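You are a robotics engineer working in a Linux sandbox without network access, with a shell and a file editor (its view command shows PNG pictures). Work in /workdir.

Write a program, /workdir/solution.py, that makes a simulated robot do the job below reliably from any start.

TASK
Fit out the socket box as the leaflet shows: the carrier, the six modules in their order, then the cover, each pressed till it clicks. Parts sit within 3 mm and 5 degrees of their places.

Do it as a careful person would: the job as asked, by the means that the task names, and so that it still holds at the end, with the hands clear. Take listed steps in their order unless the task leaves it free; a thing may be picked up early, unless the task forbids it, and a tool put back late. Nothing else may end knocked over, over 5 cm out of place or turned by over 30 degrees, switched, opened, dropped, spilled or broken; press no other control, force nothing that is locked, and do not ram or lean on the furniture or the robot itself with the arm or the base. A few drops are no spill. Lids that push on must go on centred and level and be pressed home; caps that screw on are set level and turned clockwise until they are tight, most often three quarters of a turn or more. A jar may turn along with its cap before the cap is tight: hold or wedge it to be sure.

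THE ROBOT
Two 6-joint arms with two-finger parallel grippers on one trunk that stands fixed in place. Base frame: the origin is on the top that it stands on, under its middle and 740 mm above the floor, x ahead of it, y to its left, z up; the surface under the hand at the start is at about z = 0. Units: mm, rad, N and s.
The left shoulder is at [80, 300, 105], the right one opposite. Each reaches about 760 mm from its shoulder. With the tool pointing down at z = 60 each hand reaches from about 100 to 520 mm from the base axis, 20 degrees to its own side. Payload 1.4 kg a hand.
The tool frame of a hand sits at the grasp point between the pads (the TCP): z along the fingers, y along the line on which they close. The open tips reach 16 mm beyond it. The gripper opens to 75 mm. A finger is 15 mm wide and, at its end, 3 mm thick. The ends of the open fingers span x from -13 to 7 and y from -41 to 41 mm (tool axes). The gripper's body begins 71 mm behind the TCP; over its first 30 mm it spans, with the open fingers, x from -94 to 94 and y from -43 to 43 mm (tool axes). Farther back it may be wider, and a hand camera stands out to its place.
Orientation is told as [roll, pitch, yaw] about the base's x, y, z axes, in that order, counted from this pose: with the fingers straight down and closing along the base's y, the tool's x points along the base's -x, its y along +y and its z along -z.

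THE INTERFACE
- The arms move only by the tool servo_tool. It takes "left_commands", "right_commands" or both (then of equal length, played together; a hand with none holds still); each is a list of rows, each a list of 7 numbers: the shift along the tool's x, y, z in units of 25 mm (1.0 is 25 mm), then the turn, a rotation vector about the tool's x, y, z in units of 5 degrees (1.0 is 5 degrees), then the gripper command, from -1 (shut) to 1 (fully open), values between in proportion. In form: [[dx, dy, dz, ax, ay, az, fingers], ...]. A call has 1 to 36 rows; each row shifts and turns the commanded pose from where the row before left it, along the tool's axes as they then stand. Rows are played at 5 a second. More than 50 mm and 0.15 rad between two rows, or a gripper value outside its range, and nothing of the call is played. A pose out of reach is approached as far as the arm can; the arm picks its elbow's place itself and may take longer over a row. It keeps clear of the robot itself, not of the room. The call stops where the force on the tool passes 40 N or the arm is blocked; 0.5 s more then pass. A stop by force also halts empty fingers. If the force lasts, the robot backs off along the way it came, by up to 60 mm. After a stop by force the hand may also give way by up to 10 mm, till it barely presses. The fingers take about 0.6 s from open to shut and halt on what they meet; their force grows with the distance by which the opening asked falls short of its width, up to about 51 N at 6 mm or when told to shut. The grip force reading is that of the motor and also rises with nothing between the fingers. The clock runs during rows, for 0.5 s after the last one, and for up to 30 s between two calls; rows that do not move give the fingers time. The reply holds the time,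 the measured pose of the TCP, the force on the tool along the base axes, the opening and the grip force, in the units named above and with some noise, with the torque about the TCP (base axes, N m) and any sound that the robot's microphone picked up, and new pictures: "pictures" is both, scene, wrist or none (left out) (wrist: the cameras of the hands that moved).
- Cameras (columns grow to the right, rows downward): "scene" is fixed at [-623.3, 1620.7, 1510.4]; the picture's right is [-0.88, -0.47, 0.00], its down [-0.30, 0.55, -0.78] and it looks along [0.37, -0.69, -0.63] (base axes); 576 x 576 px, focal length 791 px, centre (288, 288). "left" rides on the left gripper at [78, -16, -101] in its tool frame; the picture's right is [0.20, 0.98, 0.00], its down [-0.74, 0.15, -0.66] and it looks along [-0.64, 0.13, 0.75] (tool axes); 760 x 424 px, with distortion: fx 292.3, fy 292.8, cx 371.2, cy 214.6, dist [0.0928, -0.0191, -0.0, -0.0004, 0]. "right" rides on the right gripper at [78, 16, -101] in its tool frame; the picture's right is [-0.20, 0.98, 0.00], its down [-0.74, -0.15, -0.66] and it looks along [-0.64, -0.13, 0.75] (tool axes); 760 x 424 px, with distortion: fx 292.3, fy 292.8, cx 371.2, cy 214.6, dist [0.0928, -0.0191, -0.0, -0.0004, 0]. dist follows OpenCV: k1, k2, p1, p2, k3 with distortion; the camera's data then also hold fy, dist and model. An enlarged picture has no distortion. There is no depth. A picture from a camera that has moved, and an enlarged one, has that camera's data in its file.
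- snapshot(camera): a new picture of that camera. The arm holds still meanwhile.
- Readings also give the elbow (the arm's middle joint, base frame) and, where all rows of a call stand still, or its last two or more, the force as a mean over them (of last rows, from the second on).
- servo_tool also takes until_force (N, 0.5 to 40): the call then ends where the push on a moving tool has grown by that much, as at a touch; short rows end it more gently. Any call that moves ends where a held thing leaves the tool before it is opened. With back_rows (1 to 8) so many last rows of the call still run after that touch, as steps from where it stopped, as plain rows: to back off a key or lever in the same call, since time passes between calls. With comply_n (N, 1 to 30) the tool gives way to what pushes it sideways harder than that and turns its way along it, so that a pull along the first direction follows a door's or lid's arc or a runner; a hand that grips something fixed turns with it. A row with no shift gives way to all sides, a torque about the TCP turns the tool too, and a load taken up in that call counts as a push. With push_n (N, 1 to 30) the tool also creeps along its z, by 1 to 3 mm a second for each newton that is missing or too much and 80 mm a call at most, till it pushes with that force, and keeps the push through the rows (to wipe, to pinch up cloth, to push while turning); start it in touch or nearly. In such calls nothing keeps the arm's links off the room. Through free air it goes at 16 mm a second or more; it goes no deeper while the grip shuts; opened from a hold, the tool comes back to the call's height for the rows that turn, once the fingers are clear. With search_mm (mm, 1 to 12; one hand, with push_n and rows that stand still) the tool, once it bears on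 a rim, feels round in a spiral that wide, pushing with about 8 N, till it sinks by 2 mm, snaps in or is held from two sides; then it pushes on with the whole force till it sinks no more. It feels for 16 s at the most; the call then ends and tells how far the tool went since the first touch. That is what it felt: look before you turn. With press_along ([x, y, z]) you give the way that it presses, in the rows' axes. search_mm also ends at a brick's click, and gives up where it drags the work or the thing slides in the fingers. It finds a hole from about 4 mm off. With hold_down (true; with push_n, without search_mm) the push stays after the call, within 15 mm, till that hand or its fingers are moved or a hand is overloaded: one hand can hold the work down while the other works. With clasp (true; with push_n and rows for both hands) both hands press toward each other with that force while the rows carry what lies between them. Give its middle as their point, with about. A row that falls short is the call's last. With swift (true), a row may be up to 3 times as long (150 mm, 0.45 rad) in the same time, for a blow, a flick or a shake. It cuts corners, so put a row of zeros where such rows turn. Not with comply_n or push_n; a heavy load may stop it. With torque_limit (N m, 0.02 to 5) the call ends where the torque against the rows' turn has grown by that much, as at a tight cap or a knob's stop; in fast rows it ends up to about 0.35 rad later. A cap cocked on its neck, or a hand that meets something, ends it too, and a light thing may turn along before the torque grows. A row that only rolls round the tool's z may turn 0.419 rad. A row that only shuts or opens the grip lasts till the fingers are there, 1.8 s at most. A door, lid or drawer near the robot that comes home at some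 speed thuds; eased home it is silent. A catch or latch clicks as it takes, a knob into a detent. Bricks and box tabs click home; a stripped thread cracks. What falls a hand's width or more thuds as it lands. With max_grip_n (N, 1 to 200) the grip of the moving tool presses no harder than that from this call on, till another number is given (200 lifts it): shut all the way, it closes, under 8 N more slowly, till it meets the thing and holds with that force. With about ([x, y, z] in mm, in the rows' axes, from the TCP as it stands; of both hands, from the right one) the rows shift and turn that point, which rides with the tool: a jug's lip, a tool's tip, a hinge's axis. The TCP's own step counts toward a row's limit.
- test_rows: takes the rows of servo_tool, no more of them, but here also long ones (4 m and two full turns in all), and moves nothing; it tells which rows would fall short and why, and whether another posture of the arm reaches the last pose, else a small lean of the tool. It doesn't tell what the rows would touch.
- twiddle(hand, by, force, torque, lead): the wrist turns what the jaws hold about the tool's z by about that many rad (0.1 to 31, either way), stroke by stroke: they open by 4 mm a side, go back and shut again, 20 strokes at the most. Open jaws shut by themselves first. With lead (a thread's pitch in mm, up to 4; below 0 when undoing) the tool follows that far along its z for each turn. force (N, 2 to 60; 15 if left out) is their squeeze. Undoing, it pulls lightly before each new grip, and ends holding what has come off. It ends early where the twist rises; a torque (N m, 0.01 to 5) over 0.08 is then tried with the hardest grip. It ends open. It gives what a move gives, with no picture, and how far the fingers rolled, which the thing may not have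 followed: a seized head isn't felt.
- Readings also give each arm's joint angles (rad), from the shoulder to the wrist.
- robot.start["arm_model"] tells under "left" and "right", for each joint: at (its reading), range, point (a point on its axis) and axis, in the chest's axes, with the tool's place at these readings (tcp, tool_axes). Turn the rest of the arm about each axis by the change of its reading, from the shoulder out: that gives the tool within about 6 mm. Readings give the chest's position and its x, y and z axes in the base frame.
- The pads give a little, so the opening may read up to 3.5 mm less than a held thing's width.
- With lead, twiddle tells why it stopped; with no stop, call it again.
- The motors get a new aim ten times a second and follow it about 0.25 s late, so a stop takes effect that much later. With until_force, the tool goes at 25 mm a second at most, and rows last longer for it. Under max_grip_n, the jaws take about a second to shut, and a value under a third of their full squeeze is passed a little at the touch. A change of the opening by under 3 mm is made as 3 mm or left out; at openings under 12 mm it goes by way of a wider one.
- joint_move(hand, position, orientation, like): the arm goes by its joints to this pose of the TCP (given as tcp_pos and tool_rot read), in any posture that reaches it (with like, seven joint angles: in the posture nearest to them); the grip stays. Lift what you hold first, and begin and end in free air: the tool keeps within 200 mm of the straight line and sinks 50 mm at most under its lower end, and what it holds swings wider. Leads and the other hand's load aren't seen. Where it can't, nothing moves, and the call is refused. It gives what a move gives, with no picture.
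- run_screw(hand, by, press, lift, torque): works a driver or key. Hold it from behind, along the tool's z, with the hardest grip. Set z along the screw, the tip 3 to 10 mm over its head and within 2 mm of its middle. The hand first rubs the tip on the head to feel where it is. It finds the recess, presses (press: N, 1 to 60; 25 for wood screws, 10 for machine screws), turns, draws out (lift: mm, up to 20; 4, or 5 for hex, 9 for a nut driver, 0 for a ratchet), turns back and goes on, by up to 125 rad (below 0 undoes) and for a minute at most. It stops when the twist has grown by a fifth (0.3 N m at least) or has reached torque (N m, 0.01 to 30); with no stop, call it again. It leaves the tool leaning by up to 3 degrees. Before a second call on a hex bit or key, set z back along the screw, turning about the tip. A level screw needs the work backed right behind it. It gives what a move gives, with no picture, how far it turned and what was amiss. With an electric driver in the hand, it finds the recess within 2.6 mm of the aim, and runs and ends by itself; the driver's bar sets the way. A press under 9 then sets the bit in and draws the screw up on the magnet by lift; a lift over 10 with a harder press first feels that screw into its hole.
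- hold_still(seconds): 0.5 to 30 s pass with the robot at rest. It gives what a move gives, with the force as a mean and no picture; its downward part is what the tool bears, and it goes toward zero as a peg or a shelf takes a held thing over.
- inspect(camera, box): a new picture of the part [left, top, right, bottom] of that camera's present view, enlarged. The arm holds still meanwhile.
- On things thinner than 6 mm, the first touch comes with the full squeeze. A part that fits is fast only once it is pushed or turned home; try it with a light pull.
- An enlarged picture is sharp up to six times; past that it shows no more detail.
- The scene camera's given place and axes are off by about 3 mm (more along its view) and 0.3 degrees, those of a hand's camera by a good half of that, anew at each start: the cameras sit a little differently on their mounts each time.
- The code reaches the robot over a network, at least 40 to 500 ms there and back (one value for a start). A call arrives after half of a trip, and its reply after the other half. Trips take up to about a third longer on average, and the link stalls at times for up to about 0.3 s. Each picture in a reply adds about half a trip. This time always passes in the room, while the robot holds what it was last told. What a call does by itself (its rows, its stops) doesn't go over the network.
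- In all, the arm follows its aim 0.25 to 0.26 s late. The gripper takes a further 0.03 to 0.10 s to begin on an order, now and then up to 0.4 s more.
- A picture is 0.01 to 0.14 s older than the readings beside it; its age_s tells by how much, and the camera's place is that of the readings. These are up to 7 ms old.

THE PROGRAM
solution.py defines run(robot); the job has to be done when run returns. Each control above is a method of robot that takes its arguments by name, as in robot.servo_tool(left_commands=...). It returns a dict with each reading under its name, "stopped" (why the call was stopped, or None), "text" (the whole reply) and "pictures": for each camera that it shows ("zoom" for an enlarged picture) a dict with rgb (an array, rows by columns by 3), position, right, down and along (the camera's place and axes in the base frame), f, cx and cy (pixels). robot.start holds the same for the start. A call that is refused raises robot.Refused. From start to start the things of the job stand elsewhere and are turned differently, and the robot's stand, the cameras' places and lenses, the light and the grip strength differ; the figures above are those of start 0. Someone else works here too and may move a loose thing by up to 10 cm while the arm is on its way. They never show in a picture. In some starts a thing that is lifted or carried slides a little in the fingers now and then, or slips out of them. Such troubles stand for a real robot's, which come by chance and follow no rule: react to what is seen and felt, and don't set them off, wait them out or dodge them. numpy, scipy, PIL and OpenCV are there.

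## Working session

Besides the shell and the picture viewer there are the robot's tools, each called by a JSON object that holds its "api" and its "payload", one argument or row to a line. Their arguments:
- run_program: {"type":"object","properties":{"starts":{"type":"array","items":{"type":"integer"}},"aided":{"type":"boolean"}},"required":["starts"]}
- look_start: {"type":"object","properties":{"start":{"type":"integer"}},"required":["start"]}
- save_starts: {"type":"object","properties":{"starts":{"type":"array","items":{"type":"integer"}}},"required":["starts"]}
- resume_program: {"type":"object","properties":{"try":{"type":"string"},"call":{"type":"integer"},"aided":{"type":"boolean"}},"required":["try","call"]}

Start 0 reads:
time: 0.0
left_tcp_pos: [397.0, 293.8, 116.8]
left_tool_rot: [-0.012, 0.005, 0.002]
left_wrist_force: [-0.4, 0.2, -0.5]
left_wrist_torque: [0.02, 0.01, 0.04]
left_gripper_width: 75.0
left_grasp_force: 0.0
left_joint angles: [0.01, 0.431, 0.0, 1.332, 1.384, 1.559, 0.012]
left_elbow: [190.1, 299.1, 345.0]
right_tcp_pos: [398.3, -294.1, 124.4]
right_tool_rot: [0.011, 0.008, -0.005]
right_wrist_force: [0.0, 0.1, 0.1]
right_wrist_torque: [0.0, -0.01, -0.03]
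right_gripper_width: 75.0
right_grasp_force: 0.1
right_joint angles: [0.01, 0.442, 0.0, 1.286, 1.422, 1.56, 0.014]
right_elbow: [192.8, -299.0, 343.9]
chest position: [0.1, -0.0, 105.1]
chest axes: [[1.0, 0.0, 0.0], [0.0, 1.0, 0.0], [0.0, 0.0, 1.0]]
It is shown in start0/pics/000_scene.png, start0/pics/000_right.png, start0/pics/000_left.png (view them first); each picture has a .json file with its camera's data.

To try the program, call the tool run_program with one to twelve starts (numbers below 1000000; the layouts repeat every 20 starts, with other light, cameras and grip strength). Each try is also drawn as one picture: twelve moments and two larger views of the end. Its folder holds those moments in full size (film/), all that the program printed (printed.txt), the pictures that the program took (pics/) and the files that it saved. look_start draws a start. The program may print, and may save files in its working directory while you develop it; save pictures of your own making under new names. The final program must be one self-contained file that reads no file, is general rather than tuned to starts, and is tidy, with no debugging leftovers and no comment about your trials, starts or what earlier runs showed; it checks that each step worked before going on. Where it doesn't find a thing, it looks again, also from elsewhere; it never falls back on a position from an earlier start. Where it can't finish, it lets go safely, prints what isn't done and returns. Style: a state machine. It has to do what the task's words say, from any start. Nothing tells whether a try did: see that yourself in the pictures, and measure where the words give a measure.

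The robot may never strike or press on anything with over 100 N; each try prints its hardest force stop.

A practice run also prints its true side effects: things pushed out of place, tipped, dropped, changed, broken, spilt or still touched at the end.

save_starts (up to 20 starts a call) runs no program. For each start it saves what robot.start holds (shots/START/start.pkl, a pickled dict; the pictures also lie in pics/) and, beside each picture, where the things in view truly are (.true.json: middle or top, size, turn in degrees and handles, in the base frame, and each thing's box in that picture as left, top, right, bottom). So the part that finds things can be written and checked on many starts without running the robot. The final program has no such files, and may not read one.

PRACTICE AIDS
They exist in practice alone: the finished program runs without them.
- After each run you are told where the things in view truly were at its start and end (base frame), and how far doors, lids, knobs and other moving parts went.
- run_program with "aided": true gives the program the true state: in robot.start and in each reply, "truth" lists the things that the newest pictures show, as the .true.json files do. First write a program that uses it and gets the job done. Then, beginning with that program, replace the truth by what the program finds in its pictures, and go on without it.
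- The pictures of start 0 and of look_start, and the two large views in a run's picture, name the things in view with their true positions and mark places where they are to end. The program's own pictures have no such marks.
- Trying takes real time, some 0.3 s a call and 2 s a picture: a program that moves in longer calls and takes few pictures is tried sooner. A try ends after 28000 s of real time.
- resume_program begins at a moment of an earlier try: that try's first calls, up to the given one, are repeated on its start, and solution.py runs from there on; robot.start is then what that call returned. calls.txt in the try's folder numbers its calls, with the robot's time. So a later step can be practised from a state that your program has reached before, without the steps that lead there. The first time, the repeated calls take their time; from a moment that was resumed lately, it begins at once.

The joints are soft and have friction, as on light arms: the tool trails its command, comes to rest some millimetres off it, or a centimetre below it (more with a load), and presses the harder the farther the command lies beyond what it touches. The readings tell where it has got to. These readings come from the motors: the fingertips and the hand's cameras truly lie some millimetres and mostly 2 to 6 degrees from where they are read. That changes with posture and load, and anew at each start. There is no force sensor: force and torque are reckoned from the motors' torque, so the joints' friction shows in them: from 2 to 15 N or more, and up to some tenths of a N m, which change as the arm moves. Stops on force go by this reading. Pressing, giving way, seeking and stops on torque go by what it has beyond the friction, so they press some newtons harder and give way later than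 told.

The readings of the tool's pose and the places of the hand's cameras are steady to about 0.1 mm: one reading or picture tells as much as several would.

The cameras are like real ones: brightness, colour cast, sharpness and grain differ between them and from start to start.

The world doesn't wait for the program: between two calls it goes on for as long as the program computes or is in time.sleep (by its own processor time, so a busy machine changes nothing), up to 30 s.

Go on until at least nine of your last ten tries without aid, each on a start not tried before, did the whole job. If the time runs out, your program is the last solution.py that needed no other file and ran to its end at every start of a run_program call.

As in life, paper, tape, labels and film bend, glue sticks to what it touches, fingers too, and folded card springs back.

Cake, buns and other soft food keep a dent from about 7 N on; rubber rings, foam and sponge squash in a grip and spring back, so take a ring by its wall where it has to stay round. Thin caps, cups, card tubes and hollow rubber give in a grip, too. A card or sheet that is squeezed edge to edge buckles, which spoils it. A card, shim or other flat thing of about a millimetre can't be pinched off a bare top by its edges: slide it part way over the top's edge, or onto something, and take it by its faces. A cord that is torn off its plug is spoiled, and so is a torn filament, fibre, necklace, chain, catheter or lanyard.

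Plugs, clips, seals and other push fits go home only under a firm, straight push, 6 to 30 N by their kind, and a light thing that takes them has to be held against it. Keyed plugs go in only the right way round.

```bash
cd /workdir; ls -laR . | head -50; cat start0/pics/*.json; nproc; free -g; python3 -c "import cv2, scipy, numpy; print(cv2.__version__, scipy.__version__, numpy.__version__)"; python3 --version
```

```text
.:
total 16
drwxr-xr-x  4 agent agent 4096 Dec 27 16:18 .
drwxr-xr-x 22 root  root  4096 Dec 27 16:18 ..
drwxr-xr-x  2 agent agent 4096 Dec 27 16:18 pics
drwxr-xr-x  3 agent agent 4096 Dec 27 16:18 start0

./pics:
total 8
drwxr-xr-x 2 agent agent 4096 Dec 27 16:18 .
drwxr-xr-x 4 agent agent 4096 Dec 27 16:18 ..

./start0:
total 12
drwxr-xr-x 3 agent agent 4096 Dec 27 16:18 .
drwxr-xr-x 4 agent agent 4096 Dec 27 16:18 ..
drwxr-xr-x 2 agent agent 4096 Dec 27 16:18 pics

./start0/pics:
total 1264
drwxr-xr-x 2 agent agent   4096 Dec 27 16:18 .
drwxr-xr-x 3 agent agent   4096 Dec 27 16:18 ..
-rw-r--r-- 1 agent agent    269 Jan  1  1970 000_left.json
-rw-r--r-- 1 agent agent 353084 Jan  1  1970 000_left.png
-rw-r--r-- 1 agent agent    274 Jan  1  1970 000_right.json
-rw-r--r-- 1 agent agent 372900 Jan  1  1970 000_right.png
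-rw-r--r-- 1 agent agent    197 Jan  1  1970 000_scene.json
-rw-r--r-- 1 agent agent 540398 Jan  1  1970 000_scene.png
{"position": [320.8, 278.7, 218.8], "right": [-0.206, 0.9785, -0.0104], "down": [0.7414, 0.163, 0.651], "along": [0.6387, 0.1265, -0.759], "f": 292.3, "cx": 371.2, "cy": 214.6, "fy": 292.8, "dist": [0.0928, -0.0191, -0.0, -0.0004, 0], "model": "radial", "age_s": 0.031}{"position": [322.1, -280.0, 226.8], "right": [0.2064, 0.9784, 0.0094], "down": [0.7441, -0.1631, 0.6478], "along": [0.6353, -0.1267, -0.7618], "f": 292.3, "cx": 371.2, "cy": 214.6, "fy": 292.8, "dist": [0.0928, -0.0191, -0.0, -0.0004, 0], "model": "radial", "age_s": 0.035}{"position": [-623.3, 1620.7, 1510.4], "right": [-0.8811, -0.473, 0.0], "down": [-0.2961, 0.5515, -0.7798], "along": [0.3688, -0.6871, -0.626], "f": 791.3, "cx": 288.0, "cy": 288.0, "age_s": 0.083}2
               total        used        free      shared  buff/cache   available
Mem:               3           0           3           0           0           3
Swap:              0           0           0
4.12.0 1.16.1 2.3.5
Python 3.13.15
```

View /workdir/start0/pics/000_scene.png

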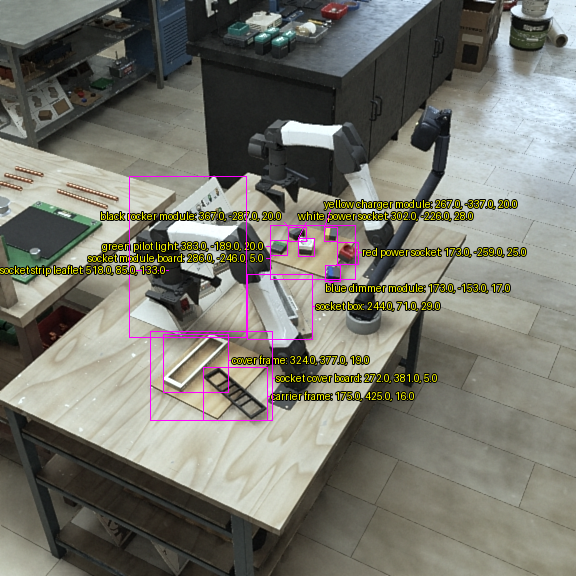

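View /workdir/start0/pics/000_right.png

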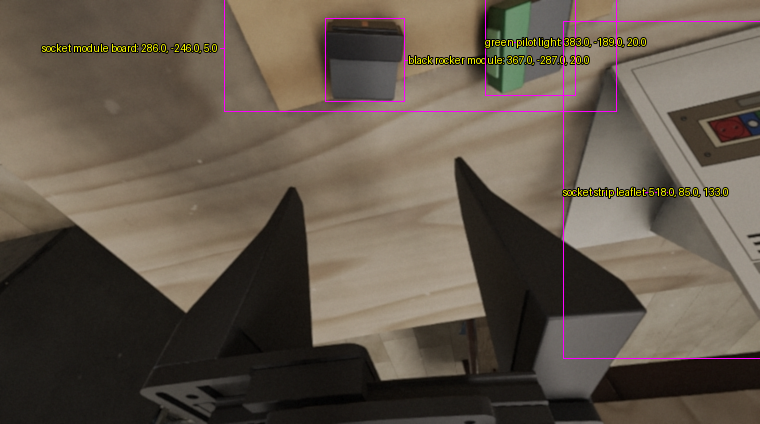

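View /workdir/start0/pics/000_left.png

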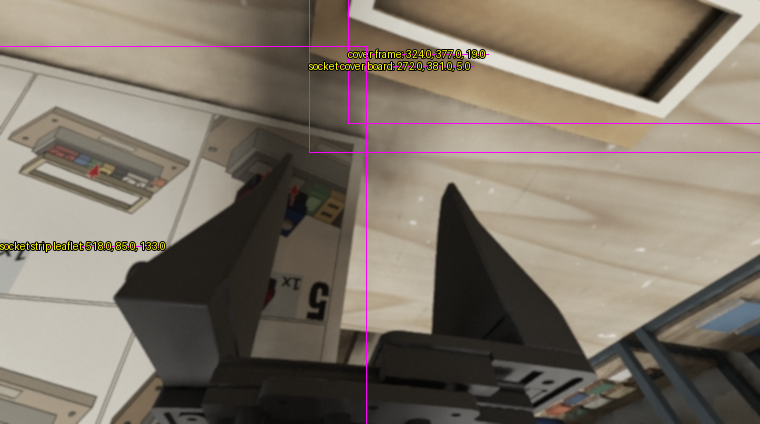

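{"api": "save_starts", "payload": {
  "starts": [0,1,2,3,4,5,6,7,8,9,10,11,12,13,14,15,16,17,18,19]
}}

```text
shots/0: start.pkl, pics/000_scene.true.json, pics/000_right.true.json, pics/000_left.true.json
shots/1: start.pkl, pics/000_scene.true.json, pics/000_right.true.json, pics/000_left.true.json
shots/2: start.pkl, pics/000_scene.true.json, pics/000_right.true.json, pics/000_left.true.json
shots/3: start.pkl, pics/000_scene.true.json, pics/000_right.true.json, pics/000_left.true.json
shots/4: start.pkl, pics/000_scene.true.json, pics/000_right.true.json, pics/000_left.true.json
shots/5: start.pkl, pics/000_scene.true.json, pics/000_right.true.json, pics/000_left.true.json
shots/6: start.pkl, pics/000_scene.true.json, pics/000_right.true.json, pics/000_left.true.json
shots/7: start.pkl, pics/000_scene.true.json, pics/000_right.true.json, pics/000_left.true.json
shots/8: start.pkl, pics/000_scene.true.json, pics/000_right.true.json, pics/000_left.true.json
shots/9: start.pkl, pics/000_scene.true.json, pics/000_right.true.json, pics/000_left.true.json
shots/10: start.pkl, pics/000_scene.true.json, pics/000_right.true.json, pics/000_left.true.json
shots/11: start.pkl, pics/000_scene.true.json, pics/000_right.true.json, pics/000_left.true.json
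shots/12: start.pkl, pics/000_scene.true.json, pics/000_right.true.json, pics/000_left.true.json
shots/13: start.pkl, pics/000_scene.true.json, pics/000_right.true.json, pics/000_left.true.json
shots/14: start.pkl, pics/000_scene.true.json, pics/000_right.true.json, pics/000_left.true.json
shots/15: start.pkl, pics/000_scene.true.json, pics/000_right.true.json, pics/000_left.true.json
shots/16: start.pkl, pics/000_scene.true.json, pics/000_right.true.json, pics/000_left.true.json
shots/17: start.pkl, pics/000_scene.true.json, pics/000_right.true.json, pics/000_left.true.json
shots/18: start.pkl, pics/000_scene.true.json, pics/000_right.true.json, pics/000_left.true.json
shots/19: start.pkl, pics/000_scene.true.json, pics/000_right.true.json, pics/000_left.true.json
```

{"api": "look_start", "payload": {
  "start": 1
}}

```text
time: 0.0
left_tcp_pos: [396.9, 293.7, 117.4]
left_tool_rot: [-0.014, 0.007, 0.003]
left_wrist_force: [0.4, 0.3, 0.1]
left_wrist_torque: [-0.05, -0.03, 0.01]
left_gripper_width: 75.0
left_grasp_force: 0.1
left_joint angles: [0.009, 0.433, 0.0, 1.328, 1.388, 1.557, 0.012]
left_elbow: [190.9, 299.0, 344.9]
right_tcp_pos: [398.3, -295.1, 124.9]
right_tool_rot: [0.009, 0.007, -0.005]
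right_wrist_force: [-0.2, 0.5, 0.7]
right_wrist_torque: [0.04, -0.02, -0.01]
right_gripper_width: 75.0
right_grasp_force: 0.1
right_joint angles: [0.009, 0.442, 0.0, 1.285, 1.422, 1.562, 0.014]
right_elbow: [193.0, -299.1, 344.0]
chest position: [0.0, -0.1, 105.0]
chest axes: [[1.0, 0.0, 0.0], [0.0, 1.0, 0.0], [0.0, 0.0, 1.0]]
pictures: runs/002_start1/pics/000_scene.png, runs/002_start1/pics/000_right.png, runs/002_start1/pics/000_left.png
```

```bash
cd /workdir; ls -R shots/0; cat shots/0/pics/000_scene.true.json; echo; python3 -c "
import pickle
d=pickle.load(open('shots/0/start.pkl','rb'))
for k,v in d.items():
    if k=='pictures':
        for c,p in v.items(): print(c,{a:(b if a!='rgb' else b.shape) for a,b in p.items()})
    else: print(k,v)
"
```

```text
shots/0:
pics
start.pkl

shots/0/pics:
000_left.json
000_left.png
000_left.true.json
000_right.json
000_right.png
000_right.true.json
000_scene.json
000_scene.png
000_scene.true.json
{"time_s": 0.0, "things": [{"name": "socket box", "centre": [244.0, 71.0, 29.0], "size": [280.0, 120.0, 58.0], "yaw": -44.0, "tilt": 0, "foot_top_z": [0.0, 58.0], "box": [247, 274, 312, 339]}, {"name": "carrier frame", "centre": [175.0, 425.0, 16.0], "size": [197.0, 52.0, 14.0], "yaw": -20.0, "tilt": 0, "foot_top_z": [9.0, 23.0], "box": [203, 367, 267, 420]}, {"name": "white power socket", "centre": [302.0, -226.0, 28.0], "size": [45.0, 45.0, 38.0], "yaw": 18.0, "tilt": 0, "foot_top_z": [9.0, 47.0], "box": [298, 238, 314, 256]}, {"name": "black rocker module", "centre": [367.0, -287.0, 20.0], "size": [22.0, 45.0, 40.0], "yaw": -16.0, "tilt": 85, "foot_top_z": [7.0, 33.0], "box": [288, 227, 306, 241]}, {"name": "yellow charger module", "centre": [267.0, -337.0, 20.0], "size": [22.0, 45.0, 38.0], "yaw": -159.0, "tilt": 85, "foot_top_z":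 [7.0, 33.0], "box": [324, 227, 337, 241]}, {"name": "green pilot light", "centre": [383.0, -189.0, 20.0], "size": [22.0, 45.0, 40.0], "yaw": 91.0, "tilt": 85, "foot_top_z": [7.0, 33.0], "box": [270, 240, 287, 255]}, {"name": "blue dimmer module", "centre": [173.0, -153.0, 17.0], "size": [22.0, 45.0, 44.0], "yaw": -180.0, "tilt": 76, "foot_top_z": [-2.0, 36.0], "box": [325, 265, 340, 281]}, {"name": "red power socket", "centre": [173.0, -259.0, 25.0], "size": [45.0, 45.0, 38.0], "yaw": -178.0, "tilt": 20, "foot_top_z": [-1.0, 50.0], "box": [337, 242, 358, 264]}, {"name": "cover frame", "centre": [324.0, 377.0, 19.0], "size": [210.0, 60.0, 19.0], "yaw": -94.0, "tilt": 0, "foot_top_z": [9.0, 28.0], "box": [163, 334, 228, 392]}, {"name": "socket module board", "centre": [286.0, -246.0, 5.0], "size": [220.0, 200.0, 9.0], "yaw": -90.0, "tilt": 0, "foot_top_z": [0.0, 9.0], "box": [270, 225, 355, 279]}, {"name": "socket cover board", "centre": [272.0, 381.0, 5.0], "size": [250.0, 220.0, 9.0], "yaw": -94.0, "tilt": 0, "foot_top_z": [0.0, 9.0], "box": [150, 331, 272, 420]}, {"name": "socket strip leaflet", "centre": [518.0, 85.0, 133.0], "size": [420.0, 193.0, 265.0], "yaw": -91.0, "tilt": 0, "foot_top_z": [0.0, 265.0], "box": [129, 176, 246, 337]}]}
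stopped None
text time: 0.0
left_tcp_pos: [397.0, 293.8, 116.8]
left_tool_rot: [-0.012, 0.005, 0.002]
left_wrist_force: [-0.4, 0.2, -0.5]
left_wrist_torque: [0.02, 0.01, 0.04]
left_gripper_width: 75.0
left_grasp_force: 0.0
left_joint angles: [0.01, 0.431, 0.0, 1.332, 1.384, 1.559, 0.012]
left_elbow: [190.1, 299.1, 345.0]
right_tcp_pos: [398.3, -294.1, 124.4]
right_tool_rot: [0.011, 0.008, -0.005]
right_wrist_force: [0.0, 0.1, 0.1]
right_wrist_torque: [0.0, -0.01, -0.03]
right_gripper_width: 75.0
right_grasp_force: 0.1
right_joint angles: [0.01, 0.442, 0.0, 1.286, 1.422, 1.56, 0.014]
right_elbow: [192.8, -299.0, 343.9]
chest position: [0.1, -0.0, 105.1]
chest axes: [[1.0, 0.0, 0.0], [0.0, 1.0, 0.0], [0.0, 0.0, 1.0]]
time 0.0
left_tcp_pos [397.0, 293.8, 116.8]
left_tool_rot [-0.012, 0.005, 0.002]
left_wrist_force [-0.4, 0.2, -0.5]
left_wrist_torque [0.02, 0.01, 0.04]
left_gripper_width 75.0
left_grasp_force 0.0
left_joint angles [0.01, 0.431, 0.0, 1.332, 1.384, 1.559, 0.012]
left_elbow [190.1, 299.1, 345.0]
right_tcp_pos [398.3, -294.1, 124.4]
right_tool_rot [0.011, 0.008, -0.005]
right_wrist_force [0.0, 0.1, 0.1]
right_wrist_torque [0.0, -0.01, -0.03]
right_gripper_width 75.0
right_grasp_force 0.1
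right_joint angles [0.01, 0.442, 0.0, 1.286, 1.422, 1.56, 0.014]
right_elbow [192.8, -299.0, 343.9]
chest position [0.1, -0.0, 105.1]
chest axes [[1.0, 0.0, 0.0], [0.0, 1.0, 0.0], [0.0, 0.0, 1.0]]
scene {'position': array([-623.3, 1620.7, 1510.4]), 'right': array([-0.8811, -0.473 ,  0.    ]), 'down': array([-0.2961,  0.5515, -0.7798]), 'along': array([ 0.3688, -0.6871, -0.626 ]), 'f': 791.3, 'cx': 288.0, 'cy': 288.0, 'age_s': 0.083, 'rgb': (576, 576, 3)}
right {'position': array([ 322.1, -280. ,  226.8]), 'right': array([0.2064, 0.9784, 0.0094]), 'down': array([ 0.7441, -0.1631,  0.6478]), 'along': array([ 0.6353, -0.1267, -0.7618]), 'f': 292.3, 'cx': 371.2, 'cy': 214.6, 'fy': 292.8, 'dist': array([ 0.0928, -0.0191, -0.    , -0.0004,  0.    ]), 'model': 'radial', 'age_s': 0.035, 'rgb': (424, 760, 3)}
left {'position': array([320.8, 278.7, 218.8]), 'right': array([-0.206 ,  0.9785, -0.0104]), 'down': array([0.7414, 0.163 , 0.651 ]), 'along': array([ 0.6387,  0.1265, -0.759 ]), 'f': 292.3, 'cx': 371.2, 'cy': 214.6, 'fy': 292.8, 'dist': array([ 0.0928, -0.0191, -0.    , -0.0004,  0.    ]), 'model': 'radial', 'age_s': 0.031, 'rgb': (424, 760, 3)}
arm_model {'left': {'at': [0.01047, 0.43127, 0.0, 1.33204, 1.38352, 1.55858, 0.01257], 'range': [[-2.58309, 3.01942], [-1.53589, 2.05949], [0.0, 0.0], [0.03491, 3.05433], [-1.53589, 1.53589], [0.03491, 3.10669], [-2.05949, 2.05949]], 'point': [[60.0, 300.0, -40.9], [80.0, 299.8, 0.0], [80.0, 299.8, 0.0], [190.3, 298.6, 239.9], [442.3, 295.9, 251.9], [481.4, 295.6, 177.7], [441.7, 295.5, 142.6]], 'axis': [[0.0, 0.0, -1.0], [0.0105, 0.9999, 0.0], [0.0, 0.0, 0.0], [0.0105, 0.9999, 0.0], [0.0105, 0.9999, 0.0], [0.9999, -0.0105, -0.0051], [0.0052, 0.0121, 0.9999]], 'slides': [False, False, False, False, False, False, False], 'tcp': [397.0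, 293.9, 11.8], 'tool_axes': [[-1.0, -0.002, 0.0052], [-0.002, 0.9999, -0.0121], [-0.0052, -0.0121, -0.9999]]}, 'right': {'at': [0.01012, 0.44227, 0.0, 1.28701, 1.42157, 1.55963, 0.01466], 'range': [[-2.58309, 3.01942], [-1.53589, 2.05949], [0.0, 0.0], [0.03491, 3.05433], [-1.53589, 1.53589], [0.03491, 3.10669], [-2.05949, 2.05949]], 'point': [[60.0, -300.0, -40.9], [80.0, -299.8, 0.0], [80.0, -299.8, 0.0], [193.0, -298.6, 238.6], [444.4, -296.1, 259.2], [483.2, -295.7, 184.9], [443.4, -295.7, 149.9]], 'axis': [[0.0, 0.0, 1.0], [-0.0101, 1.0, 0.0], [0.0, 0.0, 0.0], [-0.0101, 1.0, 0.0], [-0.0101, 1.0, 0.0], [-0.9999, -0.0101, 0.0093], [-0.0094, 0.011, -0.9999]], 'slides': [False, False, False, False, False, False, False], 'tcp': [398.1, -294.1, 19.4], 'tool_axes': [[-0.9999, 0.0046, 0.0095], [0.0047, 0.9999, 0.011], [-0.0094, 0.011, -0.9999]]}}
```

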